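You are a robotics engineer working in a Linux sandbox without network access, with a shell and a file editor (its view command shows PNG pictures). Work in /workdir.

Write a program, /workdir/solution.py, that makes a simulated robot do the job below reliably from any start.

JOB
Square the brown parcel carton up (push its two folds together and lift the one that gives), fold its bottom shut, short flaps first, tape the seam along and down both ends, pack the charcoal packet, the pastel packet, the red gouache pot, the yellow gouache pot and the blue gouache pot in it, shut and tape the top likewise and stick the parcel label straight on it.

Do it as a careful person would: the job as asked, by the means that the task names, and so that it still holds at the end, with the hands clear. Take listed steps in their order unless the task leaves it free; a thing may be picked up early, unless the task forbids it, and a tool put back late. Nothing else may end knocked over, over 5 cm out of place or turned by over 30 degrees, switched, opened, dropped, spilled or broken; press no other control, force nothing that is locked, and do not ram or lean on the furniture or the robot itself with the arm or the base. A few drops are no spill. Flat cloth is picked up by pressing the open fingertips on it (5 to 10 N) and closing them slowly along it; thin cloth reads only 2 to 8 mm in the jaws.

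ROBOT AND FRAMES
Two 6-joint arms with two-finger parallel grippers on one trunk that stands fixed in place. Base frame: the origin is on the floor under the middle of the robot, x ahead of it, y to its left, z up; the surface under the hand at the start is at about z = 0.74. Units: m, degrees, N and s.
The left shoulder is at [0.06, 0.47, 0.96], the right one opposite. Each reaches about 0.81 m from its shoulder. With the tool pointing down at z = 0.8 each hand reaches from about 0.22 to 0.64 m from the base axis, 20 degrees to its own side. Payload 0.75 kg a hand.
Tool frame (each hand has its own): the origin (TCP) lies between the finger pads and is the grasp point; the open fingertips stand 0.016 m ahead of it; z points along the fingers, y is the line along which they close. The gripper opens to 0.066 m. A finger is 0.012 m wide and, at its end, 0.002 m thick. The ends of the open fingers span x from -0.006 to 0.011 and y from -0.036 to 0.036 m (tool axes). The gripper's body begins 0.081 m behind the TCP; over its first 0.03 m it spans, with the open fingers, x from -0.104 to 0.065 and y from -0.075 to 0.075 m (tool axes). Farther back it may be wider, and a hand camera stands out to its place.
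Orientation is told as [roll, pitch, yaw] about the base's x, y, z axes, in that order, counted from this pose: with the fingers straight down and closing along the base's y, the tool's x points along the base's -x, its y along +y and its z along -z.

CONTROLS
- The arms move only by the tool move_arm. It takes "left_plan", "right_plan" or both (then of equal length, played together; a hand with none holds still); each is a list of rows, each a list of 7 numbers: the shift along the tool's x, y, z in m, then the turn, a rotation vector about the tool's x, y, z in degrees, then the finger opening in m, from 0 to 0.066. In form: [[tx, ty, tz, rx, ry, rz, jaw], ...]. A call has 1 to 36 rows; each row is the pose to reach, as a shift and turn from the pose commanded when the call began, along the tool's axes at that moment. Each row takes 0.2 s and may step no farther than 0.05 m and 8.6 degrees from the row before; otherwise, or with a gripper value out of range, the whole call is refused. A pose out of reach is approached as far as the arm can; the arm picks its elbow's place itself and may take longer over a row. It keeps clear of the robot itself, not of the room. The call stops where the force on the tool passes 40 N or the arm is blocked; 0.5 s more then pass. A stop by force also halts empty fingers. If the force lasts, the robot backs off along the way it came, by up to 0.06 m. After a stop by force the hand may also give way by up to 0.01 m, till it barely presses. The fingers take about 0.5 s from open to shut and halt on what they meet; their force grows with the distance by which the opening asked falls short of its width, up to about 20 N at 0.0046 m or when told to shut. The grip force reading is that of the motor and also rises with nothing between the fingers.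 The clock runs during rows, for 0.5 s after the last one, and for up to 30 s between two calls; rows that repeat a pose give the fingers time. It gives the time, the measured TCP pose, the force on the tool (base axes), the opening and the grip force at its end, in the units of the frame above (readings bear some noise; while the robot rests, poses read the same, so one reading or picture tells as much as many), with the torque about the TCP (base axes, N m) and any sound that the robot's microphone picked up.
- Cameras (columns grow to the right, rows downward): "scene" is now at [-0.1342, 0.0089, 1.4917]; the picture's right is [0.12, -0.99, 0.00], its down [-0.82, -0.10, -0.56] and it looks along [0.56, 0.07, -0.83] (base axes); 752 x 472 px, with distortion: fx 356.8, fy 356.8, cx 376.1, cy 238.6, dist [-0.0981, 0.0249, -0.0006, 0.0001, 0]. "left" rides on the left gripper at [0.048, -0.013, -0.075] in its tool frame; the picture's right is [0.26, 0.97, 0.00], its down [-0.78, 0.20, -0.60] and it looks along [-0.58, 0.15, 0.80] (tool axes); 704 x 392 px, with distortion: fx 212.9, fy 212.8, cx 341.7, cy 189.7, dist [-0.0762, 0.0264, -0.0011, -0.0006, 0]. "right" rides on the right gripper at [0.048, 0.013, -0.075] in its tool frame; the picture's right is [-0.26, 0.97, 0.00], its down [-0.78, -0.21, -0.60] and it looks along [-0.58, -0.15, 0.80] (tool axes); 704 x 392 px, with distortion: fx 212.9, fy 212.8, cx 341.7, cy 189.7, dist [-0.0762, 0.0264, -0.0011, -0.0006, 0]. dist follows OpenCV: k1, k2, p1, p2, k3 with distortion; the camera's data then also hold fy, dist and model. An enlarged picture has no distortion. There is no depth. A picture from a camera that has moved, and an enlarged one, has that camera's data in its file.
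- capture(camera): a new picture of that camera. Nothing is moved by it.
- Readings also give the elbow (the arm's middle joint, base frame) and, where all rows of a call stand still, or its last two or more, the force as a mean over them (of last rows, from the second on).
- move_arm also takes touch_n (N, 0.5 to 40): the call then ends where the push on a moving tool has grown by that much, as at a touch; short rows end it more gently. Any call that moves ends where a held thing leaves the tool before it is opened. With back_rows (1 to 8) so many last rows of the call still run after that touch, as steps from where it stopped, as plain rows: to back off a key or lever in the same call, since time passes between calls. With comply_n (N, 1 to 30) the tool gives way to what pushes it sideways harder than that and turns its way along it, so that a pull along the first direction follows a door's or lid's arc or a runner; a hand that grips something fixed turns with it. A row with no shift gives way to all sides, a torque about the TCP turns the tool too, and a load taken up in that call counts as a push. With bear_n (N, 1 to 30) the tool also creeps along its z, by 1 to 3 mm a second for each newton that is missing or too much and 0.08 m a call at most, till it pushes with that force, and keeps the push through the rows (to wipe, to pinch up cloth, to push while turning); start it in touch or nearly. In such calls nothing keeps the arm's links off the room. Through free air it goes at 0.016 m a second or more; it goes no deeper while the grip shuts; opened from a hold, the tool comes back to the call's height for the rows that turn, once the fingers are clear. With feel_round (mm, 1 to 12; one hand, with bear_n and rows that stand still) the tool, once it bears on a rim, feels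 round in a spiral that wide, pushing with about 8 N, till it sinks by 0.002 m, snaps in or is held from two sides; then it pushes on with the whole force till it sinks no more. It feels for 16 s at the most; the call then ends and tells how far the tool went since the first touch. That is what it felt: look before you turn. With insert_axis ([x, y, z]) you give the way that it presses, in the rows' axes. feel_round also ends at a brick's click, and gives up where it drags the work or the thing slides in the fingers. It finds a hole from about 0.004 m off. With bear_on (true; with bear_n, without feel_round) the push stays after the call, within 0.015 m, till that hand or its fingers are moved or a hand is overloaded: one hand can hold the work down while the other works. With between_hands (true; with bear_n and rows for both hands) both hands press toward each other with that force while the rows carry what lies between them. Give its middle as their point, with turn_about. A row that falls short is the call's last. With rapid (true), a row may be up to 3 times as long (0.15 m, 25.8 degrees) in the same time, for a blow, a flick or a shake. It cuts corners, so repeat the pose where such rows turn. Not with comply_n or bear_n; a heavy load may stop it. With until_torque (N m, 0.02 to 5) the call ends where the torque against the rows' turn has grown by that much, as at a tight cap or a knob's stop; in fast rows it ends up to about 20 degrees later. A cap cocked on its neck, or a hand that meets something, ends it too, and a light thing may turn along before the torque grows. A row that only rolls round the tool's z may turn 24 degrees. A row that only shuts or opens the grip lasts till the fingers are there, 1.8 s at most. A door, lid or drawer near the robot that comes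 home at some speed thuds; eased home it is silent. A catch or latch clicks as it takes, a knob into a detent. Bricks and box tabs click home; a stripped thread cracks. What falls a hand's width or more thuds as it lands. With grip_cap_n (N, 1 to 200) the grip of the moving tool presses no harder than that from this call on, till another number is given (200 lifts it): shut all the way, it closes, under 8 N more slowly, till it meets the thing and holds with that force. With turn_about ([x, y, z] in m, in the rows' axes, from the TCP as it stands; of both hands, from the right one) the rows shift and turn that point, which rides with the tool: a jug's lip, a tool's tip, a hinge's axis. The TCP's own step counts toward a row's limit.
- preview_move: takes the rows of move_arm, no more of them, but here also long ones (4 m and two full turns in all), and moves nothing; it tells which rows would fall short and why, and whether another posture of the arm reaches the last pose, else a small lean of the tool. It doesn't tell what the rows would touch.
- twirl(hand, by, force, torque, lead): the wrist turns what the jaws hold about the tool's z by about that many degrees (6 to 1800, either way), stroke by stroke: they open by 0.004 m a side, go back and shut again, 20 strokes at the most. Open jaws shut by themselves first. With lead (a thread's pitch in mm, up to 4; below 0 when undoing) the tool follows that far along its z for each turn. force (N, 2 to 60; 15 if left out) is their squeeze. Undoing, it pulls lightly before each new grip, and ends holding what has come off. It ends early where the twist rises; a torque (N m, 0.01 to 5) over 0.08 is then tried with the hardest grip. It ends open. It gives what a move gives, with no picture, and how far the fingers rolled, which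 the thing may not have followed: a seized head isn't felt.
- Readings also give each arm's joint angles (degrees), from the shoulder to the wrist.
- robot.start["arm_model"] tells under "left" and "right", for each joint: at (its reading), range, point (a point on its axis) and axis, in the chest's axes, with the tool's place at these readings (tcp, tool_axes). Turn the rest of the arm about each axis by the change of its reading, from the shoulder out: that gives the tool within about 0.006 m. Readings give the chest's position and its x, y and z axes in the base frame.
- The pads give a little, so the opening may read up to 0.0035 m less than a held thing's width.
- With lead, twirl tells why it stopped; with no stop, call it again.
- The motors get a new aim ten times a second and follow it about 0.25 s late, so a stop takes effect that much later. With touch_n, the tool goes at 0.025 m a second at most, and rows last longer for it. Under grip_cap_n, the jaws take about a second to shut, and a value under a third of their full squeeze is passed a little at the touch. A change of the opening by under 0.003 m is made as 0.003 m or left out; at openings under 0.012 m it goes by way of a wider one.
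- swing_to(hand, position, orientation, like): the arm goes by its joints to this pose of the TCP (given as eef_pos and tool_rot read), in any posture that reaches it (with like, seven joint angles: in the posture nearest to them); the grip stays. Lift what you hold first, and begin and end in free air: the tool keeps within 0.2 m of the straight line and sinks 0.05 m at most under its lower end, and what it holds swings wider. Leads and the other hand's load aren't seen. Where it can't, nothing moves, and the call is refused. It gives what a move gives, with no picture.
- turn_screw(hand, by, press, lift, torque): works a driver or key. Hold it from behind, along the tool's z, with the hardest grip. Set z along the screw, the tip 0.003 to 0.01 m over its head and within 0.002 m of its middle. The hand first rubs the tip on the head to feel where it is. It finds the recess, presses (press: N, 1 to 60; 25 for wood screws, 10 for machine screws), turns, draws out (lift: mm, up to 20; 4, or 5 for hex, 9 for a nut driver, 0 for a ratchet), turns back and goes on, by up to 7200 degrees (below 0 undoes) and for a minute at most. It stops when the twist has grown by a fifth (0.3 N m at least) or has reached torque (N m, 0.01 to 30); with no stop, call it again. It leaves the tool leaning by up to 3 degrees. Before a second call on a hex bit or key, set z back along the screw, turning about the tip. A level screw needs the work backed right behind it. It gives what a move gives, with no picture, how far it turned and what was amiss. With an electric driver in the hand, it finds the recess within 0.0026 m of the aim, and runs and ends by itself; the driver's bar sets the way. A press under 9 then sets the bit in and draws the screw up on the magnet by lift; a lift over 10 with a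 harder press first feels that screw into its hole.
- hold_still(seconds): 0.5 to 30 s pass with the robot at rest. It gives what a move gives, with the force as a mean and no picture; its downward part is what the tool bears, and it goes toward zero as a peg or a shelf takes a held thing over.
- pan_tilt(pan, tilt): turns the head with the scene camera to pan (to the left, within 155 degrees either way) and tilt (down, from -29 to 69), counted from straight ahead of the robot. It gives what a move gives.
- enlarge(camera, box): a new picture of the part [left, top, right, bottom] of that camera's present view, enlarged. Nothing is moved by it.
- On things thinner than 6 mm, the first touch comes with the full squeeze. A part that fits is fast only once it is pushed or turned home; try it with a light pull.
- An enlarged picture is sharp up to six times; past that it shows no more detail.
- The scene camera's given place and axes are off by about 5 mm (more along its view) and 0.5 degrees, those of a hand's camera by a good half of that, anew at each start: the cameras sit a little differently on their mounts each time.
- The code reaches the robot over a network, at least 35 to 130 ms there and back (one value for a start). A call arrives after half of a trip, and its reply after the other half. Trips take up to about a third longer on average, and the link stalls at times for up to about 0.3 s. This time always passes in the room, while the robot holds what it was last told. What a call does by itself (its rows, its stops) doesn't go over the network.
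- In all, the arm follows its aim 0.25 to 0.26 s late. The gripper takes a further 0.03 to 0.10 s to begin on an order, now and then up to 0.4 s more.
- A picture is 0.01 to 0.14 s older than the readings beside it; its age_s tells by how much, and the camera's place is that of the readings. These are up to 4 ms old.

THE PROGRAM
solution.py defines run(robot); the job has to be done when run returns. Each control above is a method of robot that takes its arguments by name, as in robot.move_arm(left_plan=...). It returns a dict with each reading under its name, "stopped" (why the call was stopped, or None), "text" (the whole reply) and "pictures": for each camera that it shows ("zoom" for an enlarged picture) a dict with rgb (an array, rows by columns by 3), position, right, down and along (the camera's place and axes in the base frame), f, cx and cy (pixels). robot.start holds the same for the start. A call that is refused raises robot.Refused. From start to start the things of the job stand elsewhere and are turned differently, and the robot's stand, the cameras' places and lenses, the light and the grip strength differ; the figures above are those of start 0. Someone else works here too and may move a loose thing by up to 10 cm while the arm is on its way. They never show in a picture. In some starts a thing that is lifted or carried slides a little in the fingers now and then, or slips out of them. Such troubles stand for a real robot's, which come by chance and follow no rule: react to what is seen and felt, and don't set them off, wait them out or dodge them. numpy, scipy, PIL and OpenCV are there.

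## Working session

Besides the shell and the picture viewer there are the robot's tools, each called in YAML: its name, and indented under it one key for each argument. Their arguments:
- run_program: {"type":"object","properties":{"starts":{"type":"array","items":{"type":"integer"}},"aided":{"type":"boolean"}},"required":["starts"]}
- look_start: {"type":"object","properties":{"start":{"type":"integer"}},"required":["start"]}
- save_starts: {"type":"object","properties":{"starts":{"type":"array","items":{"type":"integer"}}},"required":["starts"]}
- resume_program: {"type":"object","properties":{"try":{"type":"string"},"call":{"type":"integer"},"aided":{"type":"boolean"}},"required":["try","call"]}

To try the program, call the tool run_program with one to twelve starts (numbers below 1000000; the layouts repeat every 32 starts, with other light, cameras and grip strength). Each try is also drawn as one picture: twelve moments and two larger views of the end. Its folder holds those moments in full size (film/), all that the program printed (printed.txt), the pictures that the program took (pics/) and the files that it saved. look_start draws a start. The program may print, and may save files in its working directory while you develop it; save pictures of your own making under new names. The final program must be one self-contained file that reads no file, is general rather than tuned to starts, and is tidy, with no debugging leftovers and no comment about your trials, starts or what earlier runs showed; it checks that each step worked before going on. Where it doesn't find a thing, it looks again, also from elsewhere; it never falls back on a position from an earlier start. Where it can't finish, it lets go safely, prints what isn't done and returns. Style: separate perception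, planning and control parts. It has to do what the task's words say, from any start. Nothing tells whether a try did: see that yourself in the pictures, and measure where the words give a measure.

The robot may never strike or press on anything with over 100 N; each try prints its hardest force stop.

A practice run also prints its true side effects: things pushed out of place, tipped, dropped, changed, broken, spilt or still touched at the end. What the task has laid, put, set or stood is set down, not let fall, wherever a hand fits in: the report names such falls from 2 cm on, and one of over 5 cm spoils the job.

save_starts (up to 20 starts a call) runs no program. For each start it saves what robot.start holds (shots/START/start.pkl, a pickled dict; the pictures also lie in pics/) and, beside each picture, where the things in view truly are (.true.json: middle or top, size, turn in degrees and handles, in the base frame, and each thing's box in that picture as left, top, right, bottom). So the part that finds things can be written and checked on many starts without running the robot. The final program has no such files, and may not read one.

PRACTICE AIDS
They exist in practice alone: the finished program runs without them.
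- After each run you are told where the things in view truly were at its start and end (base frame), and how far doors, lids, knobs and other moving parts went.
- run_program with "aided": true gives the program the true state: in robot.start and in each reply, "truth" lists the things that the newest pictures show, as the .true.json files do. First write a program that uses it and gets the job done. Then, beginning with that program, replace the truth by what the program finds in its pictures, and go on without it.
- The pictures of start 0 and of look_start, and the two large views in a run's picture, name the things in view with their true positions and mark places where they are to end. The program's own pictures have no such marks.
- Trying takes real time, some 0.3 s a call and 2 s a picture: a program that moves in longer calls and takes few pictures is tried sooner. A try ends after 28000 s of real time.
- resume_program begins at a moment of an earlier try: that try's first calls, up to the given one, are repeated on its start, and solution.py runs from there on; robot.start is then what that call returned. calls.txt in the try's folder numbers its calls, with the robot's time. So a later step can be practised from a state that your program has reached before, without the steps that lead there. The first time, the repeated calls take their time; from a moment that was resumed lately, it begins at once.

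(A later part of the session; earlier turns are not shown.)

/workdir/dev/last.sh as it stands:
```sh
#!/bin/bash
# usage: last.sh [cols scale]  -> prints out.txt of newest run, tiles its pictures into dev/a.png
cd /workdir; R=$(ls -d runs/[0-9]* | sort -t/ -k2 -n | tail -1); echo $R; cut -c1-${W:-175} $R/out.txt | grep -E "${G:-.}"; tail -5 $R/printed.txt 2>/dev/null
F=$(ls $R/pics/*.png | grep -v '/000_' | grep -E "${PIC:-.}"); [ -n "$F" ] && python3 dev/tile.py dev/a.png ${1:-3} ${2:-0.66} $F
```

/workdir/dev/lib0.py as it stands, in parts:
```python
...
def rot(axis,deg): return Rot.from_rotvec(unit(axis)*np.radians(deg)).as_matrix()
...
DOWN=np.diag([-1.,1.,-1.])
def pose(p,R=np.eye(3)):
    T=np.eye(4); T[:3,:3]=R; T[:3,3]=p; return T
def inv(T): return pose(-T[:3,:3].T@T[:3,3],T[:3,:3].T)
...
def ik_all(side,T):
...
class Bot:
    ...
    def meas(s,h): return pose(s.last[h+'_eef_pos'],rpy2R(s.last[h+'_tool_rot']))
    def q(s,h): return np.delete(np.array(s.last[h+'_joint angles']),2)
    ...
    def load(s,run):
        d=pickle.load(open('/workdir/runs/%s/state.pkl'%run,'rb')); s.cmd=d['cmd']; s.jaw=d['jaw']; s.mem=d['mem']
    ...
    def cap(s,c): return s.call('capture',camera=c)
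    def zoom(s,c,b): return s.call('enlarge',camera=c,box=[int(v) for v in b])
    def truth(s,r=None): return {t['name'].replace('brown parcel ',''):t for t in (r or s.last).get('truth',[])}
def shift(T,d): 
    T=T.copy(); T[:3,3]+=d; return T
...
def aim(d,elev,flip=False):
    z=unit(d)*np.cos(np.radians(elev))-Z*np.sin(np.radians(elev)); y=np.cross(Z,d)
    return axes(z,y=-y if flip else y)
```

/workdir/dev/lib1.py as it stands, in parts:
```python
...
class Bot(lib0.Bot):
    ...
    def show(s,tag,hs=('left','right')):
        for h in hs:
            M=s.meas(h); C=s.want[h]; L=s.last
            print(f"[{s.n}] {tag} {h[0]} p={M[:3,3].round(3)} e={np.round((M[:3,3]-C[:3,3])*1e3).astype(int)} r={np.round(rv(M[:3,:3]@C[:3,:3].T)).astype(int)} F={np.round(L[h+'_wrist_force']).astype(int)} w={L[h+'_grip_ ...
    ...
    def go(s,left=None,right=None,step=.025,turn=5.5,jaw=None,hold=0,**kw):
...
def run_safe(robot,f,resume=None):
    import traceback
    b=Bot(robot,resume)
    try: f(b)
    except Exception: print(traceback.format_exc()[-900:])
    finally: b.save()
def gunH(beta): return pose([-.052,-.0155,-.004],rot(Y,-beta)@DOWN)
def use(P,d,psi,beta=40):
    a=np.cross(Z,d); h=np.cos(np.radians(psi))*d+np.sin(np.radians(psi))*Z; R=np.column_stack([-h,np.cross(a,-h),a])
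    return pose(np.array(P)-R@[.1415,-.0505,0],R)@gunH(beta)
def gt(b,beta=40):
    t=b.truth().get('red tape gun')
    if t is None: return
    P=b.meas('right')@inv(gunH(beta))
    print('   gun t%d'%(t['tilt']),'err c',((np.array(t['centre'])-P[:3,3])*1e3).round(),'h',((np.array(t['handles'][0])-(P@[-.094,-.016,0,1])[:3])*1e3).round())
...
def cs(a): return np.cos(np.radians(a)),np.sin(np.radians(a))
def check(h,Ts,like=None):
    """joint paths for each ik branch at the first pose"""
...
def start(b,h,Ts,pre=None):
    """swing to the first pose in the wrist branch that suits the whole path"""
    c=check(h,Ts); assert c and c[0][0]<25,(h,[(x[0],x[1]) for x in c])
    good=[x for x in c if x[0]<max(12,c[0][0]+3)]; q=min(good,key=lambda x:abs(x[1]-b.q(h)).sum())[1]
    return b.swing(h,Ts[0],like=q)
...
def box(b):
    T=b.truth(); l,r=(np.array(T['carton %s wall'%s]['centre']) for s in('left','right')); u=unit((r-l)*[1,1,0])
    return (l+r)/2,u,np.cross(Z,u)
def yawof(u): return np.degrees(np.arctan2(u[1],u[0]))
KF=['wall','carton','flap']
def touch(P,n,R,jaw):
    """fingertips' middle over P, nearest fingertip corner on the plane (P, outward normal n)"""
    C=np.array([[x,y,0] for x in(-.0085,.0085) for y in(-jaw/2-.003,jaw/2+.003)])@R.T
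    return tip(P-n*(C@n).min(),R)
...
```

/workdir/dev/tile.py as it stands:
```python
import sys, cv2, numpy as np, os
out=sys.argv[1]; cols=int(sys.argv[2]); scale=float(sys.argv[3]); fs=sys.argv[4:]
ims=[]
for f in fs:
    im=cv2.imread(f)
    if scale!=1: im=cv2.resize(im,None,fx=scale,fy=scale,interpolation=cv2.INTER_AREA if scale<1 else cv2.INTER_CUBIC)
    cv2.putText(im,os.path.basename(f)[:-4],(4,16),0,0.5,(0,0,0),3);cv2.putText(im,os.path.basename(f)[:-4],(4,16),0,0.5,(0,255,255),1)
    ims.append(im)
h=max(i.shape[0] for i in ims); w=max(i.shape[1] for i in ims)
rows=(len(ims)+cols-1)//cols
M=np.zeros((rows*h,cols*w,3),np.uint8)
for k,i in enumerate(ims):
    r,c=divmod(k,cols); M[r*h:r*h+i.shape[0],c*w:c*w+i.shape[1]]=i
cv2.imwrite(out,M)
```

resume_program:
  try: "027_start3"
  call: 82
  aided: true

```text
start 3: the program ran to its end; ended at 206 s after 6 calls; force stops 0; side effects: wj carton back bottom is still touched; wj carton front bottom is still touched; wj gun is still touched; picture: runs/028_start3/film.png
truly, at the start (base frame, m): brown parcel carton middle [0.348, 0.133, 0.742], turned -85.0 degrees; charcoal packet middle [0.249, 0.374, 0.76], turned 102.0 degrees; brown parcel carton inside top [0.303, 0.129, 0.828], turned -85.0 degrees; pastel packet middle [0.332, 0.392, 0.759], turned 102.0 degrees; red gouache pot middle [0.484, 0.471, 0.774], turned 102.0 degrees; yellow gouache pot middle [0.503, 0.383, 0.774], turned 102.0 degrees; blue gouache pot middle [0.42, 0.411, 0.774], turned 102.0 degrees; parcel label middle [0.424, -0.48, 0.815], turned -74.0 degrees; label feeder middle [0.449, -0.473, 0.777], turned -74.0 degrees; red tape gun middle [0.353, -0.305, 0.769], turned 6.0 degrees; parcel goods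 board middle [0.371, 0.4, 0.744], turned 102.0 degrees; brown parcel carton left top flap middle [0.434, 0.176, 0.749], turned to 0.0 degrees (shut 90.0, open 0.0); carton leaflet middle [0.718, -0.321, 0.873], turned -86.0 degrees; small canvas middle [0.63, 0.72, 0.869], turned -3.0 degrees; brown parcel carton left wall middle [0.345, 0.168, 0.749], turned to 2.0 degrees (shut 90.0, open 0.0); brown parcel carton front top flap middle [0.441, 0.141, 0.742], turned to 0.0 degrees (shut 90.0, open 0.0)
truly, at the end (base frame, m): brown parcel carton middle [0.305, -0.112, 0.876], turned -37.0 degrees; charcoal packet middle [0.249, 0.374, 0.76], turned 102.0 degrees; brown parcel carton inside top [0.356, -0.042, 0.921], turned -37.0 degrees; pastel packet middle [0.332, 0.392, 0.759], turned 102.0 degrees; red gouache pot middle [0.484, 0.471, 0.774], turned 102.0 degrees; yellow gouache pot middle [0.503, 0.383, 0.774], turned 102.0 degrees; blue gouache pot middle [0.42, 0.411, 0.774], turned 102.0 degrees; parcel label middle [0.424, -0.48, 0.815], turned -74.0 degrees; brown parcel carton left bottom flap middle [0.292, 0.008, 0.919], turned to 95.5 degrees (shut 90.0, open 0.0); brown parcel carton back bottom flap middle [0.377, -0.004, 0.928], turned to 89.3 degrees (shut 90.0, open 0.0); red tape gun middle [0.348, -0.314, 0.853], turned 4.0 degrees; brown parcel carton front bottom flap middle [0.33, -0.077, 0.927], turned to 89.9 degrees (shut 90.0, open 0.0); brown parcel carton left wall middle [0.256, 0.032, 0.876], turned to 92.1 degrees (shut 90.0, open 0.0); brown parcel carton back wall middle [0.403, 0.031, 0.876], turned to 87.9 degrees (shut 90.0, open 0.0); brown parcel carton right bottom flap middle [0.416, -0.089, 0.919], turned to 95.7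 degrees (shut 90.0, open 0.0); brown parcel carton left top flap middle [0.256, 0.033, 0.786], turned to -0.0 degrees (shut 90.0, open 0.0)
truly, parts that move: brown parcel carton left top flap turns from 90 (shut) to 0 (open) degrees: 0 at the start, 0 to 0 on the way, -0 at the end; brown parcel carton left wall turns from 90 (shut) to 0 (open) degrees: 2 at the start, 2 to 92.1 on the way, 92.1 at the end; brown parcel carton front top flap turns from 90 (shut) to 0 (open) degrees: 0 at the start, 0 to 3.6 on the way, 1.8 at the end; brown parcel carton left bottom flap turns from 90 (shut) to 0 (open) degrees: 95.5 at the start, 95.5 to 95.5 on the way, 95.5 at the end; brown parcel carton right bottom flap turns from 90 (shut) to 0 (open) degrees: 95.7 at the start, 95.7 to 95.7 on the way, 95.7 at the end; brown parcel carton front bottom flap turns from 90 (shut) to 0 (open) degrees: 1.1 at the start, 1.1 to 90.3 on the way, 89.9 at the end; brown parcel carton back bottom flap turns from 90 (shut) to 0 (open) degrees: -0.7 at the start, -0.7 to 89.3 on the way, 89.3 at the end; brown parcel carton right wall turns from 90 (shut) to 0 (open) degrees: 90.1 at the start, 87.8 to 92.1 on the way, 92.1 at the end
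```

```bash
cd /workdir; W=320 dev/last.sh 3 0.7
```

```text
runs/028_start3
[86] grip r p=[ 0.304 -0.327  0.764] e=[ 1 -1 -1] r=[0 0 0] F=[-2 -3  3] w=22.0 g=33 q=[  40   15  151 -114   15  147] 
   gun t14 err c [-2. -4.  2.] h [-2. -4. -1.]
   T: bbf=89 carton [0.305, -0.112, 0.876] y-37 t90 fbf=89 lbf=95 rbf=95
[(1000.0, array([  7.7947,  39.2861,  56.7348,  58.3876,  70.6133, 137.4287])), (1000.0, array([   7.7947,   39.2861,   56.7348, -121.6124,  -70.6133,  -42.5713]))]
Traceback (most recent call last):
  File "/workdir/dev/lib1.py", line 79, in run_safe
    try: f(b)
         ~^^^
  File "solution.py", line 13, in main
    start(b,'right',W); b.go(right=W[1]); b.show('near',['right']); gt(b); b.zoom('scene',[300,60,600,320])
    ~~~~~^^^^^^^^^^^^^
  File "/workdir/dev/lib1.py", line 116, in start
    c=check(h,Ts); assert c and c[0][0]<25,(h,[(x[0],x[1]) for x in c])
                          ^^^^^^^^^^^^^^^^
AssertionError: ('right', [(1000.0, array([  7.7947,  39.2861,  56.7348,  58.3876,  70.6133, 137.4287])), (1000.0, array([   7.7947,   39.2861,   56.7348, -121.6124,  -70.6133,  -42.5713]))])
```

View /workdir/dev/a.png

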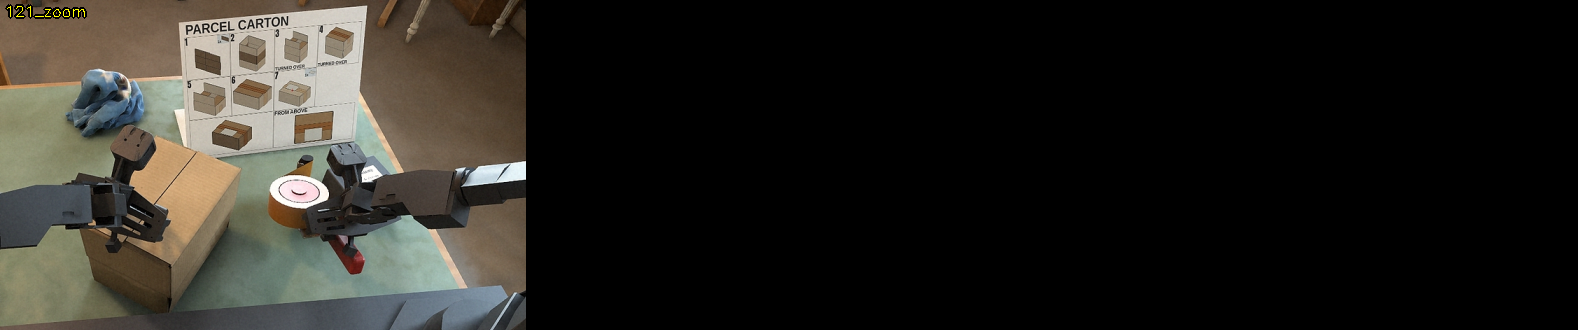

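```bash
cd /workdir; cat > dev/s1.py <<'E'
from lib1 import *
u=np.array([*cs(-37),0]); top=np.array([.356,-.042,.929])
g=lambda x,z,h:use(top+x*u+z*Z,-u,h)
for x,z,h in[(.15,-.06,135),(.15,-.06,125),(.13,-.06,105),(.13,0,125),(.13,0,105),(.122,.006,90),(.02,.004,90),(.02,.004,70),(.02,.004,50),(-.12,.004,70),(-.12,.004,50),(-.13,-.06,30),(-.13,-.06,0),(-.13,-.06,-20),(-.13,-.06,50)]:
    print(x,z,h,[q.round().astype(int) for q in ik_all('right',g(x,z,h))])
E
cd dev; python3 s1.py
```

```text
0.15 -0.06 135 [array([  7,  41,  64,  66,  72, 135]), array([   7,   41,   64, -114,  -72,  -45])]
0.15 -0.06 125 [array([ 10,  33,  70,  61,  65, 132]), array([  10,   33,   70, -119,  -65,  -48])]
0.13 -0.06 105 [array([ 22,  16,  86,  48,  47, 132]), array([  22,   16,   86, -132,  -47,  -48])]
0.13 0 125 [array([ 12,  28,  67,  58,  68, 141]), array([  12,   28,   67, -122,  -68,  -39])]
0.13 0 105 [array([ 22,  15,  76,  41,  55, 142]), array([  22,   15,   76, -139,  -55,  -38])]
0.122 0.006 90 [array([ 33,   7,  82,  22,  45, 151]), array([  33,    7,   82, -158,  -45,  -29])]
0.02 0.004 90 [array([ 48,   2,  88,   6,  40, 172]), array([  48,    2,   88, -174,  -40,   -8])]
0.02 0.004 70 [array([  65,    4,   88,  -33,   44, -163]), array([ 65,   4,  88, 147, -44,  17])]
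0.02 0.004 50 [array([  79,   11,   87,  -59,   55, -149]), array([ 79,  11,  87, 121, -55,  31])]
-0.12 0.004 70 [array([  84,   14,   74,  -43,   58, -147]), array([ 84,  14,  74, 137, -58,  33])]
-0.12 0.004 50 [array([  94,   27,   62,  -59,   72, -149]), array([ 94,  27,  62, 121, -72,  31])]
-0.13 -0.06 30 [array([ 101,   47,   54,  -73,   81, -147]), array([101,  47,  54, 107, -81,  33])]
-0.13 -0.06 0 [array([ 105,   79,   21,  -90,   92, -170]), array([105,  79,  21,  90, -92,  10])]
-0.13 -0.06 -20 []
-0.13 -0.06 50 [array([  95,   30,   70,  -62,   68, -139]), array([ 95,  30,  70, 118, -68,  41])]
```

```bash
cd /workdir
python3 - <<'E'
s=open('/workdir/dev/lib1.py').read()
s=s.replace("def gunH(beta): return pose([-.052,-.0155,-.004],rot(Y,-beta)@DOWN)","def gunH(beta): return pose([-.052,-.0155,-.004],rot(Y,-beta)@DOWN@rot(Z,180))")
open('/workdir/dev/lib1.py','w').write(s)
E
cat > solution.py <<'E'
import sys; sys.path.insert(0,'/workdir/dev')
from lib1 import *
def main(b):
    c,u,a=box(b); KF=['bottom flap','carton']; top=c+.053*Z
    G=pose([.353,-.305,.769],rot(Z,6)); b.mem['gun']=G; T=G@gunH(0)
    b.go(left=touch(top-.06*u-.014*Z,Z,aim(u,52),0))
    start(b,'right',[shift(T,.09*Z),T]); b.go(right=T,step=.015,jaw=dict(right=.05)); b.show('at',['right']); b.zoom('scene',[330,100,630,340])
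    b.go(jaw=dict(right=0),hold=5,grip_cap_n=200); b.show('grip',['right'])
    for h in(.05,.1,.15,.2):
        b.go(right=shift(T,h*Z),step=.015,hold=2); t=b.truth().get('red tape gun'); print(h,t and (t['tilt'],t['centre'],t['handles'])); b.show('lift',['right'])
    b.zoom('scene',[330,60,630,320])
    for be in(20,40):
        b.go(right=shift(G@gunH(be),.2*Z),hold=3);  t=b.truth().get('red tape gun'); print(be,t and (t['tilt'],t['centre'],t['handles']))
    b.zoom('scene',[330,60,630,320]); gt(b)
def run(robot): run_safe(robot,main,(27,82))
E
```

```text
(no output)
```

resume_program:
  try: "027_start3"
  call: 82
  aided: true

```text
start 3: the program ran to its end; ended at 216 s after 13 calls; force stops 0; side effects: wj carton back bottom is still touched; wj carton front bottom is still touched; wj gun is still touched; picture: runs/029_start3/film.png
truly, at the start (base frame, m): brown parcel carton middle [0.348, 0.133, 0.742], turned -85.0 degrees; charcoal packet middle [0.249, 0.374, 0.76], turned 102.0 degrees; brown parcel carton inside top [0.303, 0.129, 0.828], turned -85.0 degrees; pastel packet middle [0.332, 0.392, 0.759], turned 102.0 degrees; red gouache pot middle [0.484, 0.471, 0.774], turned 102.0 degrees; yellow gouache pot middle [0.503, 0.383, 0.774], turned 102.0 degrees; blue gouache pot middle [0.42, 0.411, 0.774], turned 102.0 degrees; parcel label middle [0.424, -0.48, 0.815], turned -74.0 degrees; label feeder middle [0.449, -0.473, 0.777], turned -74.0 degrees; red tape gun middle [0.353, -0.305, 0.769], turned 6.0 degrees; parcel goods board middle [0.371, 0.4, 0.744], turned 102.0 degrees; brown parcel carton left top flap middle [0.434, 0.176, 0.749], turned to 0.0 degrees (shut 90.0, open 0.0); carton leaflet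 middle [0.718, -0.321, 0.873], turned -86.0 degrees; small canvas middle [0.63, 0.72, 0.869], turned -3.0 degrees; brown parcel carton left wall middle [0.345, 0.168, 0.749], turned to 2.0 degrees (shut 90.0, open 0.0); brown parcel carton front top flap middle [0.441, 0.141, 0.742], turned to 0.0 degrees (shut 90.0, open 0.0)
truly, at the end (base frame, m): brown parcel carton middle [0.304, -0.112, 0.876], turned -37.0 degrees; charcoal packet middle [0.249, 0.374, 0.76], turned 102.0 degrees; brown parcel carton inside top [0.356, -0.043, 0.921], turned -37.0 degrees; pastel packet middle [0.332, 0.392, 0.759], turned 102.0 degrees; red gouache pot middle [0.484, 0.471, 0.774], turned 102.0 degrees; blue gouache pot middle [0.42, 0.411, 0.774], turned 102.0 degrees; parcel label middle [0.424, -0.48, 0.815], turned -74.0 degrees; brown parcel carton left bottom flap middle [0.291, 0.008, 0.919], turned to 95.5 degrees (shut 90.0, open 0.0); brown parcel carton back bottom flap middle [0.377, -0.004, 0.928], turned to 89.3 degrees (shut 90.0, open 0.0); red tape gun middle [0.348, -0.311, 0.983], turned 5.0 degrees; brown parcel carton front bottom flap middle [0.33, -0.078, 0.927], turned to 89.6 degrees (shut 90.0, open 0.0); brown parcel carton left wall middle [0.256, 0.032, 0.876], turned to 92.1 degrees (shut 90.0, open 0.0); brown parcel carton back wall middle [0.403, 0.031, 0.876], turned to 87.9 degrees (shut 90.0, open 0.0); brown parcel carton right bottom flap middle [0.416, -0.089, 0.919], turned to 95.7 degrees (shut 90.0, open 0.0); brown parcel carton left top flap middle [0.256, 0.032, 0.786], turned to -0.0 degrees (shut 90.0, open 0.0); brown parcel carton front top flap middle [0.307, -0.108, 0.783], turned to 6.3 degrees (shut 90.0, open 0.0)
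truly, parts that move: brown parcel carton left top flap turns from 90 (shut) to 0 (open) degrees: 0 at the start, 0 to 0 on the way, -0 at the end; brown parcel carton left wall turns from 90 (shut) to 0 (open) degrees: 2 at the start, 2 to 92.1 on the way, 92.1 at the end; brown parcel carton front top flap turns from 90 (shut) to 0 (open) degrees: 0 at the start, 0 to 6.3 on the way, 6.3 at the end; brown parcel carton left bottom flap turns from 90 (shut) to 0 (open) degrees: 95.5 at the start, 95.5 to 95.5 on the way, 95.5 at the end; brown parcel carton front bottom flap turns from 90 (shut) to 0 (open) degrees: 90 at the start, 89.6 to 90 on the way, 89.6 at the end; brown parcel carton back bottom flap turns from 90 (shut) to 0 (open) degrees: 89.1 at the start, 89.1 to 89.3 on the way, 89.3 at the end; brown parcel carton right bottom flap turns from 90 (shut) to 0 (open) degrees: 95.7 at the start, 95.7 to 95.7 on the way, 95.7 at the end; brown parcel carton back wall turns from 90 (shut) to 0 (open) degrees: 88.1 at the start, 87.9 to 88.1 on the way, 87.9 at the end
```

```bash
cd /workdir; W=320 dev/last.sh 3 0.7
```

```text
runs/029_start3
[85] at r p=[ 0.305 -0.325  0.765] e=[2 1 0] r=[0 0 0] F=[2 3 5] w=50.0 g=0 q=[  30   17  135    0   28 -156] 
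[87] grip r p=[ 0.306 -0.326  0.764] e=[ 3  0 -1] r=[0 0 0] F=[3 0 8] w=21.7 g=33 q=[  30   17  135    0   28 -155] 
0.05 (14, [0.35, -0.308, 0.804], [[0.261, -0.333, 0.827]])
[88] lift r p=[ 0.301 -0.328  0.812] e=[-2 -2 -3] r=[0 1 0] F=[ -1   0 -13] w=21.7 g=33 q=[  30    8  135    0   38 -156] 
0.1 (18, [0.35, -0.307, 0.851], [[0.263, -0.333, 0.879]])
[89] lift r p=[ 0.301 -0.327  0.861] e=[-2 -2 -4] r=[0 1 0] F=[ -1   0 -13] w=21.7 g=33 q=[  31    0  132    0   49 -156] 
0.15 (18, [0.349, -0.307, 0.9], [[0.262, -0.332, 0.928]])
[90] lift r p=[ 0.301 -0.327  0.91 ] e=[-2 -1 -5] r=[0 1 0] F=[  1   0 -12] w=21.7 g=33 q=[  31   -6  127    0   60 -155] 
0.2 (18, [0.35, -0.306, 0.95], [[0.263, -0.332, 0.979]])
[91] lift r p=[ 0.301 -0.327  0.961] e=[-2 -1 -4] r=[0 1 0] F=[  1   1 -11] w=21.7 g=34 q=[  31  -11  121    0   70 -155] 
20 (2, [0.351, -0.307, 0.967], [[0.26, -0.333, 0.964]])
40 (22, [0.348, -0.311, 0.983], [[0.263, -0.335, 0.948]])
   gun t22 err c [-4. -5. 19.] h [  3.  -3. -18.]
```

View /workdir/dev/a.png

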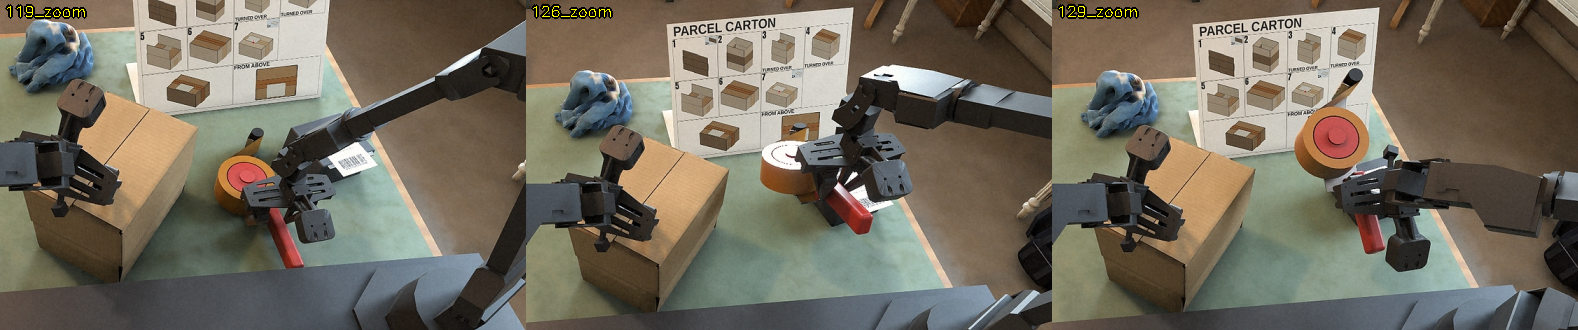

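```bash
cd /workdir
cat >> dev/lib1.py <<'E'
def gunfit(b):
    t=b.truth()['red tape gun']; M=b.meas('right'); G=M@inv(gunH(18)); c=np.array(t['centre']); h=np.array(t['handles'][0])
    R=Rot.align_vectors([h-c,G[:3,1]],[[-.094,-.016,0],Y],weights=[np.inf,1])[0].as_matrix()
    return pose(c,R)
def roller(b): return (gunfit(b)@[.1415,-.0505,0,1])[:3]
def useG(P,d,psi,GH): return use(P,d,psi,0)@inv(gunH(0))@GH
E
cat > solution.py <<'E'
import sys; sys.path.insert(0,'/workdir/dev')
from lib1 import *
def main(b):
    c,u,a=box(b); KF=['bottom flap','carton']; top=c+.053*Z; GH=[gunH(18)]
    g=lambda x,z,h:useG(top+x*u+z*Z,-u,h,GH[0])
    def rep(tag):
        b.show(tag,['right']); cc,uu,aa=box(b); r=roller(b)-cc-.053*Z; G=inv(gunfit(b))@b.meas('right')
        print('    roller',(np.array([r@uu,r@aa,r[2]])*1e3).round(),'beta',np.degrees(np.arctan2(G[0,2],-G[2,2])).round(1),'box',cc,round(yawof(uu)))
    W=lambda:[g(.19,-.05,125),g(.15,-.06,125),g(.130,-.06,125),g(.130,-.03,125),g(.130,0,120),g(.128,.004,115),g(.122,.006,110),g(.08,.004,95),g(.02,.004,85)]
    print([(x[0],x[1]) for x in check('right',W())])
    start(b,'right',W()); b.zoom('scene',[270,60,570,320]); rep('far'); GH[0]=inv(gunfit(b))@b.meas('right'); W=W(); b.mem['GH']=GH[0]
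    b.go(right=W[1]); rep('near')
    b.go(right=W[2],step=.008,hold=2); rep('wall')
    b.go(right=W[3:5],step=.008); rep('up')
    b.go(right=W[5:8],step=.008,turn=3); rep('over')
    b.go(right=W[8:],step=.008,turn=3); rep('top'); b.zoom('scene',[270,60,570,320]); b.cap('right'); b.cap('left')
    print(list(b.truth()))
def run(robot): run_safe(robot,main,(29,95))
E
```

```text
(no output)
```

resume_program:
  try: "029_start3"
  call: 95
  aided: true

```text
start 3: the program ran to its end; ended at 216 s after 0 calls; force stops 0; side effects: wj carton back bottom is still touched; wj carton front bottom is still touched; wj gun is still touched; picture: runs/030_start3/film.png
truly, at the start (base frame, m): brown parcel carton middle [0.348, 0.133, 0.742], turned -85.0 degrees; charcoal packet middle [0.249, 0.374, 0.76], turned 102.0 degrees; brown parcel carton inside top [0.303, 0.129, 0.828], turned -85.0 degrees; pastel packet middle [0.332, 0.392, 0.759], turned 102.0 degrees; red gouache pot middle [0.484, 0.471, 0.774], turned 102.0 degrees; yellow gouache pot middle [0.503, 0.383, 0.774], turned 102.0 degrees; blue gouache pot middle [0.42, 0.411, 0.774], turned 102.0 degrees; parcel label middle [0.424, -0.48, 0.815], turned -74.0 degrees; label feeder middle [0.449, -0.473, 0.777], turned -74.0 degrees; red tape gun middle [0.353, -0.305, 0.769], turned 6.0 degrees; parcel goods board middle [0.371, 0.4, 0.744], turned 102.0 degrees; brown parcel carton left top flap middle [0.434, 0.176, 0.749], turned to 0.0 degrees (shut 90.0, open 0.0); carton leaflet middle [0.718, -0.321, 0.873], turned -86.0 degrees; small canvas middle [0.63, 0.72, 0.869], turned -3.0 degrees; brown parcel carton left wall middle [0.345, 0.168, 0.749], turned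 to 2.0 degrees (shut 90.0, open 0.0); brown parcel carton front top flap middle [0.441, 0.141, 0.742], turned to 0.0 degrees (shut 90.0, open 0.0)
truly, at the end (base frame, m): brown parcel carton middle [0.304, -0.112, 0.876], turned -37.0 degrees; charcoal packet middle [0.249, 0.374, 0.76], turned 102.0 degrees; brown parcel carton inside top [0.356, -0.043, 0.921], turned -37.0 degrees; pastel packet middle [0.332, 0.392, 0.759], turned 102.0 degrees; red gouache pot middle [0.484, 0.471, 0.774], turned 102.0 degrees; blue gouache pot middle [0.42, 0.411, 0.774], turned 102.0 degrees; parcel label middle [0.424, -0.48, 0.815], turned -74.0 degrees; brown parcel carton left bottom flap middle [0.291, 0.008, 0.919], turned to 95.5 degrees (shut 90.0, open 0.0); brown parcel carton back bottom flap middle [0.377, -0.004, 0.928], turned to 89.3 degrees (shut 90.0, open 0.0); red tape gun middle [0.348, -0.311, 0.983], turned 5.0 degrees; brown parcel carton front bottom flap middle [0.33, -0.078, 0.927], turned to 89.6 degrees (shut 90.0, open 0.0); brown parcel carton left wall middle [0.256, 0.032, 0.876], turned to 92.1 degrees (shut 90.0, open 0.0); brown parcel carton back wall middle [0.403, 0.031, 0.876], turned to 87.9 degrees (shut 90.0, open 0.0); brown parcel carton right bottom flap middle [0.416, -0.089, 0.919], turned to 95.7 degrees (shut 90.0, open 0.0); brown parcel carton left top flap middle [0.256, 0.032, 0.786], turned to -0.0 degrees (shut 90.0, open 0.0); brown parcel carton front top flap middle [0.307, -0.108, 0.783], turned to 6.3 degrees (shut 90.0, open 0.0)
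truly, parts that move: brown parcel carton left top flap turns from 90 (shut) to 0 (open) degrees: 0 at the start, 0 to 0 on the way, -0 at the end; brown parcel carton left wall turns from 90 (shut) to 0 (open) degrees: 2 at the start, 2 to 92.1 on the way, 92.1 at the end; brown parcel carton front top flap turns from 90 (shut) to 0 (open) degrees: 0 at the start, 0 to 6.3 on the way, 6.3 at the end; brown parcel carton left bottom flap turns from 90 (shut) to 0 (open) degrees: 95.5 at the start, 95.5 to 95.5 on the way, 95.5 at the end; brown parcel carton front bottom flap turns from 90 (shut) to 0 (open) degrees: 90 at the start, 89.6 to 90 on the way, 89.6 at the end; brown parcel carton back bottom flap turns from 90 (shut) to 0 (open) degrees: 89.1 at the start, 89.1 to 89.3 on the way, 89.3 at the end; brown parcel carton right bottom flap turns from 90 (shut) to 0 (open) degrees: 95.7 at the start, 95.7 to 95.7 on the way, 95.7 at the end; brown parcel carton back wall turns from 90 (shut) to 0 (open) degrees: 88.1 at the start, 87.9 to 88.1 on the way, 87.9 at the end
```

```bash
cd /workdir; W=320 dev/last.sh 3 0.7
```

```text
runs/030_start3
Traceback (most recent call last):
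  File "/workdir/dev/lib1.py", line 79, in run_safe
    try: f(b)
         ~^^^
  File "solution.py", line 4, in main
    c,u,a=box(b); KF=['bottom flap','carton']; top=c+.053*Z; GH=[gunH(18)]
          ~~~^^^
  File "/workdir/dev/lib1.py", line 133, in box
    T=b.truth(); l,r=(np.array(T['carton %s wall'%s]['centre']) for s in('left','right')); u=unit((r-l)*[1,1,0])
                 ^^^
  File "/workdir/dev/lib1.py", line 133, in <genexpr>
    T=b.truth(); l,r=(np.array(T['carton %s wall'%s]['centre']) for s in('left','right')); u=unit((r-l)*[1,1,0])
                               ~^^^^^^^^^^^^^^^^^^^^
KeyError: 'carton right wall'
```

View /workdir/dev/a.png

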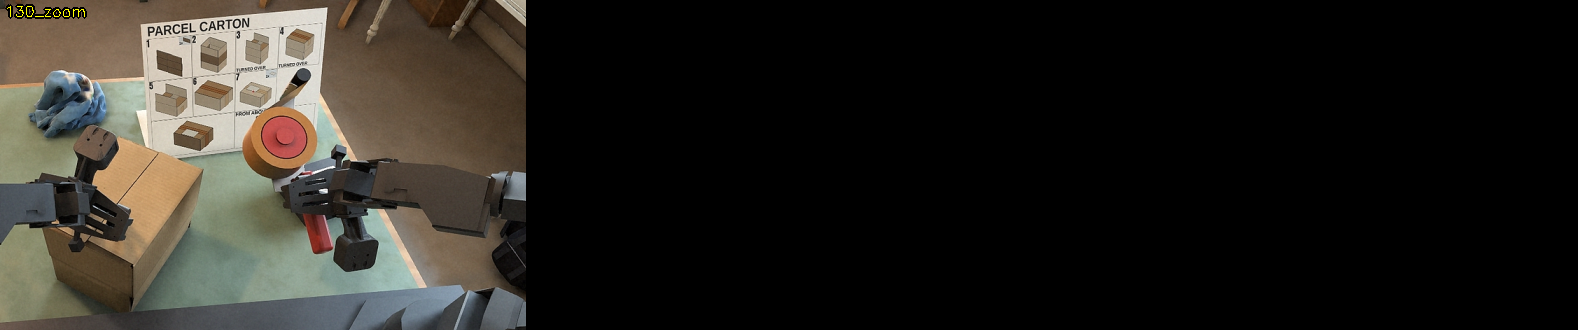

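```bash
cd /workdir; cat >> dev/lib1.py <<'E'
def box(b):
    T=b.truth(); t=T['carton']; u=np.array([*cs(t['yaw']),0]); f=np.array(t['centre'])
    if 'carton back wall' in T: c=(f+T['carton back wall']['centre'])/2
    else: c=np.r_[T['carton inside top']['centre'][:2],f[2]]
    u=u if u[0]-u[1]>0 else -u
    return c,u,np.cross(Z,u)
E
```

```text
(no output)
```

resume_program:
  try: "029_start3"
  call: 95
  aided: true

```text
start 3: the program ran to its end; ended at 216 s after 0 calls; force stops 0; side effects: wj carton back bottom is still touched; wj carton front bottom is still touched; wj gun is still touched; picture: runs/031_start3/film.png
truly, at the start (base frame, m): brown parcel carton middle [0.348, 0.133, 0.742], turned -85.0 degrees; charcoal packet middle [0.249, 0.374, 0.76], turned 102.0 degrees; brown parcel carton inside top [0.303, 0.129, 0.828], turned -85.0 degrees; pastel packet middle [0.332, 0.392, 0.759], turned 102.0 degrees; red gouache pot middle [0.484, 0.471, 0.774], turned 102.0 degrees; yellow gouache pot middle [0.503, 0.383, 0.774], turned 102.0 degrees; blue gouache pot middle [0.42, 0.411, 0.774], turned 102.0 degrees; parcel label middle [0.424, -0.48, 0.815], turned -74.0 degrees; label feeder middle [0.449, -0.473, 0.777], turned -74.0 degrees; red tape gun middle [0.353, -0.305, 0.769], turned 6.0 degrees; parcel goods board middle [0.371, 0.4, 0.744], turned 102.0 degrees; brown parcel carton left top flap middle [0.434, 0.176, 0.749], turned to 0.0 degrees (shut 90.0, open 0.0); carton leaflet middle [0.718, -0.321, 0.873], turned -86.0 degrees; small canvas middle [0.63, 0.72, 0.869], turned -3.0 degrees; brown parcel carton left wall middle [0.345, 0.168, 0.749], turned to 2.0 degrees (shut 90.0, open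 0.0); brown parcel carton front top flap middle [0.441, 0.141, 0.742], turned to 0.0 degrees (shut 90.0, open 0.0)
truly, at the end (base frame, m): brown parcel carton middle [0.304, -0.112, 0.876], turned -37.0 degrees; charcoal packet middle [0.249, 0.374, 0.76], turned 102.0 degrees; brown parcel carton inside top [0.356, -0.043, 0.921], turned -37.0 degrees; pastel packet middle [0.332, 0.392, 0.759], turned 102.0 degrees; red gouache pot middle [0.484, 0.471, 0.774], turned 102.0 degrees; blue gouache pot middle [0.42, 0.411, 0.774], turned 102.0 degrees; parcel label middle [0.424, -0.48, 0.815], turned -74.0 degrees; brown parcel carton left bottom flap middle [0.291, 0.008, 0.919], turned to 95.5 degrees (shut 90.0, open 0.0); brown parcel carton back bottom flap middle [0.377, -0.004, 0.928], turned to 89.3 degrees (shut 90.0, open 0.0); red tape gun middle [0.348, -0.311, 0.983], turned 5.0 degrees; brown parcel carton front bottom flap middle [0.33, -0.078, 0.927], turned to 89.6 degrees (shut 90.0, open 0.0); brown parcel carton left wall middle [0.256, 0.032, 0.876], turned to 92.1 degrees (shut 90.0, open 0.0); brown parcel carton back wall middle [0.403, 0.031, 0.876], turned to 87.9 degrees (shut 90.0, open 0.0); brown parcel carton right bottom flap middle [0.416, -0.089, 0.919], turned to 95.7 degrees (shut 90.0, open 0.0); brown parcel carton left top flap middle [0.256, 0.032, 0.786], turned to -0.0 degrees (shut 90.0, open 0.0); brown parcel carton front top flap middle [0.307, -0.108, 0.783], turned to 6.3 degrees (shut 90.0, open 0.0)
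truly, parts that move: brown parcel carton left top flap turns from 90 (shut) to 0 (open) degrees: 0 at the start, 0 to 0 on the way, -0 at the end; brown parcel carton left wall turns from 90 (shut) to 0 (open) degrees: 2 at the start, 2 to 92.1 on the way, 92.1 at the end; brown parcel carton front top flap turns from 90 (shut) to 0 (open) degrees: 0 at the start, 0 to 6.3 on the way, 6.3 at the end; brown parcel carton left bottom flap turns from 90 (shut) to 0 (open) degrees: 95.5 at the start, 95.5 to 95.5 on the way, 95.5 at the end; brown parcel carton back bottom flap turns from 90 (shut) to 0 (open) degrees: 89.3 at the start, 89.3 to 89.3 on the way, 89.3 at the end; brown parcel carton front bottom flap turns from 90 (shut) to 0 (open) degrees: 89.6 at the start, 89.6 to 89.6 on the way, 89.6 at the end; brown parcel carton back wall turns from 90 (shut) to 0 (open) degrees: 87.9 at the start, 87.9 to 87.9 on the way, 87.9 at the end; brown parcel carton right bottom flap turns from 90 (shut) to 0 (open) degrees: 95.7 at the start, 95.7 to 95.7 on the way, 95.7 at the end
```

```bash
cd /workdir; W=320 dev/last.sh 3 0.7
```

```text
runs/031_start3
[(np.float64(47.449807471305476), array([  7.3552,  30.1438,  83.6936,  88.9989,  53.5195, -72.6685])), (np.float64(133.48103047096416), array([  7.3552,  30.1438,  83.6936, -91.0011, -53.5195, 107.3315]))]
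Traceback (most recent call last):
  File "/workdir/dev/lib1.py", line 79, in run_safe
    try: f(b)
         ~^^^
  File "solution.py", line 11, in main
    start(b,'right',W()); b.zoom('scene',[270,60,570,320]); rep('far'); GH[0]=inv(gunfit(b))@b.meas('right'); W=W(); b.mem['GH']=GH[0]
    ~~~~~^^^^^^^^^^^^^^^
  File "/workdir/dev/lib1.py", line 116, in start
    c=check(h,Ts); assert c and c[0][0]<25,(h,[(x[0],x[1]) for x in c])
                          ^^^^^^^^^^^^^^^^
AssertionError: ('right', [(np.float64(47.449807471305476), array([  7.3552,  30.1438,  83.6936,  88.9989,  53.5195, -72.6685])), (np.float64(133.48103047096416), array([  7.3552,  30.1438,  83.6936, -91.0011, -53.5195, 107.3315]))])
```

View /workdir/dev/a.png

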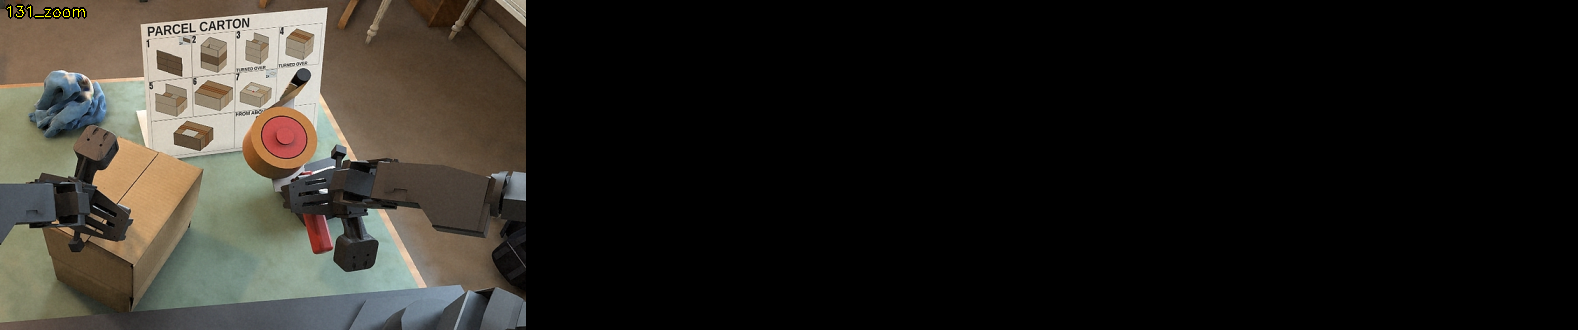

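```bash
cd /workdir; cat > dev/dry.py <<'E'
import sys,os; sys.path.insert(0,'/workdir/dev'); sys.path.insert(0,'/workdir'); os.makedirs('/tmp/dry',exist_ok=True); os.chdir('/tmp/dry')
import lib0,lib1,numpy as np,pickle
def call(s,name,**kw):
    s.n+=1; s.last=dict(s.last,stopped=None); return s.last
lib0.Bot.call=call; lib0.Bot.save=lambda s:None; lib1.Bot.meas=lambda s,h:s.want[h] if hasattr(s,'want') else lib0.Bot.meas(s,h)
lib1.Bot.q=lambda s,h:s.qw[h] if hasattr(s,'qw') else lib0.Bot.q(s,h)
class R: start=pickle.load(open('/workdir/shots/3/start.pkl','rb'))
import solution; solution.run(R()); sys.stdout=sys.__stdout__
import re
for l in open('out.txt'):
    if l.startswith('   T:') or l.startswith('    '+'roller'): continue
    print(re.sub(r' e=.*q=',' q=',l.rstrip())[:200])
E
cat > dev/s1.py <<'E'
from lib1 import *
for yaw,C,tz in((-37,(.356,-.042),.929),(-37,(.356,-.042),.846)):
  u=np.array([*cs(yaw),0]); top=np.array([*C,tz])
  for be in(0,18,40):
    print(yaw,C,tz,be)
    for x,z,h in[(.13,-.06,125),(.13,0,105),(.122,.006,90),(.02,.004,90),(.02,.004,70),(-.12,.004,50),(-.13,-.06,30)]:
      print('  ',[q.round().astype(int) for q in ik_all('right',use(top+x*u+z*Z,-u,h,be))][:1],end='')
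    print()
E
cd dev; python3 s1.py | sed 's/\[array(//g; s/)\]//g; s/  */ /g'
```

```text
-37 (0.356, -0.042) 0.929 0
 [ 16, 25, 106, 131, 53, -110] [ 22, 10, 108, 128, 40, -120] [ 30, 4, 111, 135, 33, -140] [ 47, -1, 117, 167, 27, -168] [ 59, -1, 117, -167, 27, 148] [ 89, 14, 102, -121, 44, 90] [ 96, 32, 97, -124, 55, 80]
-37 (0.356, -0.042) 0.929 18
 [ 13, 24, 96, 97, 49, -81] [ 21, 9, 97, 82, 35, -77] [ 31, 2, 102, 74, 22, -80] [ 47, -3, 107, 56, 7, -58] [ 62, -2, 107, -80, 15, 64] [ 93, 17, 88, -85, 50, 57] [100, 35, 83, -95, 62, 56]
-37 (0.356, -0.042) 0.929 40
 [ 12, 30, 75, 62, 63, -49] [ 22, 15, 76, 41, 55, -38] [ 33, 7, 82, 22, 45, -29] [48, 2, 88, 6, 40, -8] [ 65, 4, 88, -33, 44, 17] [ 94, 27, 62, -59, 72, 31] [101, 47, 54, -73, 81, 33]
-37 (0.356, -0.042) 0.846 0
 [ 16, 37, 106, 136, 62, -120] [ 22, 19, 113, 138, 50, -135] [ 30, 12, 118, 147, 45, -156] [ 47, 9, 124, 171, 43, -174] [ 59, 9, 124, -171, 43, 153] [ 89, 23, 107, -131, 52, 105] [ 96, 43, 97, -129, 62, 90]
-37 (0.356, -0.042) 0.846 18
 [ 13, 34, 99, 106, 52, -96] [ 21, 15, 105, 103, 36, -102] [ 31, 7, 111, 112, 23, -121] [ 47, 3, 117, 155, 13, -158] [ 62, 4, 117, -130, 20, 116] [ 93, 23, 96, -96, 50, 75] [ 100, 45, 84, -101, 63, 68]
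-37 (0.356, -0.042) 0.846 40
 [ 12, 36, 81, 68, 57, -62] [ 22, 17, 89, 51, 44, -52] [ 33, 9, 96, 31, 31, -40] [ 48, 5, 101, 10, 25, -12] [ 65, 6, 101, -45, 32, 33] [ 94, 29, 75, -64, 65, 45] [101, 53, 59, -75, 78, 43]
```

```bash
cd /workdir; sed -i 's/g(.08,.004,95),g(.02,.004,85)/g(.08,.004,105),g(.02,.004,105)/' solution.py; python3 dev/dry.py
```

```text
[(np.float64(1.9550450764807827), array([  7.3552,  30.1438,  83.6936,  88.9989,  53.5195, -72.6685])), (np.float64(1.9550450764807827), array([  7.3552,  30.1438,  83.6936, -91.0011, -53.5195, 107.33
[97] far r p=[ 0.619 -0.236  1.017] q=[  7  30  84  89  54 -73]
Traceback (most recent call last):
  File "/workdir/dev/lib1.py", line 79, in run_safe
    try: f(b)
         ~^^^
  File "/workdir/solution.py", line 12, in main
    b.go(right=W[1]); rep('near')
    ~~~~^^^^^^^^^^^^
  File "/workdir/dev/lib1.py", line 49, in go
    qn=ik(h,T,q); assert qn is not None,('no ik',h,T,ik_all(h,T))
                         ^^^^^^^^^^^^^^
AssertionError: ('no ik', 'right', array([[-0.5974, -0.6481, -0.4723,  0.548 ],
       [-0.8011,  0.4553,  0.3886, -0.2169],
       [-0.0369,  0.6105, -0.7911,  0.8374],
       [ 0.    ,  0.    ,  0.    ,  1.    ]]), [])
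```

resume_program:
  try: "029_start3"
  call: 95
  aided: true

```text
start 3: the program ran to its end; ended at 231 s after 10 calls; force stops 0; side effects: wj carton back bottom is still touched; wj carton front bottom is still touched; wj gun is still touched; picture: runs/032_start3/film.png
truly, at the start (base frame, m): brown parcel carton middle [0.348, 0.133, 0.742], turned -85.0 degrees; charcoal packet middle [0.249, 0.374, 0.76], turned 102.0 degrees; brown parcel carton inside top [0.303, 0.129, 0.828], turned -85.0 degrees; pastel packet middle [0.332, 0.392, 0.759], turned 102.0 degrees; red gouache pot middle [0.484, 0.471, 0.774], turned 102.0 degrees; yellow gouache pot middle [0.503, 0.383, 0.774], turned 102.0 degrees; blue gouache pot middle [0.42, 0.411, 0.774], turned 102.0 degrees; parcel label middle [0.424, -0.48, 0.815], turned -74.0 degrees; label feeder middle [0.449, -0.473, 0.777], turned -74.0 degrees; red tape gun middle [0.353, -0.305, 0.769], turned 6.0 degrees; parcel goods board middle [0.371, 0.4, 0.744], turned 102.0 degrees; brown parcel carton left top flap middle [0.434, 0.176, 0.749], turned to 0.0 degrees (shut 90.0, open 0.0); carton leaflet middle [0.718, -0.321, 0.873], turned -86.0 degrees; small canvas middle [0.63, 0.72, 0.869], turned -3.0 degrees; brown parcel carton left wall middle [0.345, 0.168, 0.749], turned to 2.0 degrees (shut 90.0, open 0.0); brown parcel carton front top flap middle [0.441, 0.141, 0.742], turned to 0.0 degrees (shut 90.0, open 0.0)
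truly, at the end (base frame, m): brown parcel carton middle [0.324, -0.105, 0.876], turned -20.0 degrees; charcoal packet middle [0.249, 0.374, 0.76], turned 102.0 degrees; brown parcel carton inside top [0.354, -0.024, 0.921], turned -20.0 degrees; pastel packet middle [0.332, 0.392, 0.759], turned 102.0 degrees; red gouache pot middle [0.484, 0.471, 0.774], turned 102.0 degrees; yellow gouache pot middle [0.503, 0.383, 0.774], turned 102.0 degrees; blue gouache pot middle [0.42, 0.411, 0.774], turned 102.0 degrees; parcel label middle [0.424, -0.48, 0.815], turned -74.0 degrees; brown parcel carton left bottom flap middle [0.282, 0.001, 0.919], turned to 95.4 degrees (shut 90.0, open 0.0); brown parcel carton front bottom flap middle [0.339, -0.065, 0.927], turned to 90.4 degrees (shut 90.0, open 0.0); brown parcel carton back bottom flap middle [0.375, 0.015, 0.927], turned to 90.4 degrees (shut 90.0, open 0.0); red tape gun middle [0.477, -0.138, 1.05], turned -51.0 degrees; brown parcel carton left wall middle [0.243, 0.017, 0.876], turned to 87.7 degrees (shut 90.0, open 0.0); brown parcel carton back wall middle [0.39, 0.055, 0.876], turned to 92.3 degrees (shut 90.0, open 0.0); brown parcel carton right bottom flap middle [0.432, -0.051, 0.919], turned to 95.6 degrees (shut 90.0, open 0.0); brown parcel carton left top flap middle [0.243, 0.017, 0.787], turned to -0.0 degrees (shut 90.0, open 0.0)
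truly, parts that move: brown parcel carton left top flap turns from 90 (shut) to 0 (open) degrees: 0 at the start, 0 to 0 on the way, -0 at the end; brown parcel carton left wall turns from 90 (shut) to 0 (open) degrees: 2 at the start, 2 to 92.1 on the way, 87.7 at the end; brown parcel carton front top flap turns from 90 (shut) to 0 (open) degrees: 0 at the start, 0 to 6.3 on the way, 1.7 at the end; brown parcel carton left bottom flap turns from 90 (shut) to 0 (open) degrees: 95.5 at the start, 95.4 to 95.5 on the way, 95.4 at the end; brown parcel carton back bottom flap turns from 90 (shut) to 0 (open) degrees: 89.3 at the start, 89.3 to 90.4 on the way, 90.4 at the end; brown parcel carton front bottom flap turns from 90 (shut) to 0 (open) degrees: 89.6 at the start, 89.6 to 90.4 on the way, 90.4 at the end; brown parcel carton back wall turns from 90 (shut) to 0 (open) degrees: 87.9 at the start, 87.9 to 92.3 on the way, 92.3 at the end; brown parcel carton right bottom flap turns from 90 (shut) to 0 (open) degrees: 95.7 at the start, 95.6 to 95.7 on the way, 95.6 at the end
```

```bash
cd /workdir; G='^[^[]|^\[[0-9]' W=220 dev/last.sh 3 0.7
```

```text
runs/032_start3
[97] far r p=[ 0.616 -0.236  1.01 ] e=[-3  0 -7] r=[0 1 1] F=[-15  -1  -2] w=21.7 g=33 q=[  7  31  84  88  54 -72] 
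    roller [174. -92. -54.] beta 16.9 box [ 0.3635 -0.022   0.876 ] -18
[98] near r p=[ 0.584 -0.208  0.993] e=[  0   0 -13] r=[-1  0  0] F=[15  1 -8] w=21.7 g=33 q=[ 12  27  94  96  50 -82] 
    roller [138. -72. -73.] beta 17.4 box [ 0.3635 -0.022   0.876 ] -18
[99] wall r p=[ 0.574 -0.205  0.995] e=[  6  -9 -10] r=[-2 -1  0] F=[17 -2 -8] w=21.7 g=33 q=[ 13  25  98  99  48 -86] 
    roller [135. -77. -78.] beta 15.7 box [ 0.363 -0.022  0.876] -18
[100] up r p=[ 0.564 -0.196  1.063] e=[  6  -7 -14] r=[-2 -1  0] F=[  4  -3 -10] w=22.0 g=33 q=[ 14  17  95  89  44 -76] 
    roller [134. -76. -21.] beta 15.7 box [ 0.363 -0.022  0.876] -18
[101] over r p=[ 0.495 -0.143  1.099] e=[ 11 -10  -9] r=[-3 -3 -1] F=[19  1 -3] w=24.8 g=34 q=[ 27   5 104  87  27 -84] 
    roller [136. -75. -25.] beta 16.1 box [ 0.3625 -0.0225  0.876 ] -18
[102] top r p=[ 0.455 -0.113  1.099] e=[ 18 -16  -9] r=[-6 -6 -1] F=[20 -1 -2] w=29.0 g=33 q=[ 36   1 108  92  18 -90] 
    roller [137. -66. -29.] beta 14.8 box [ 0.357 -0.025  0.876] -20
```

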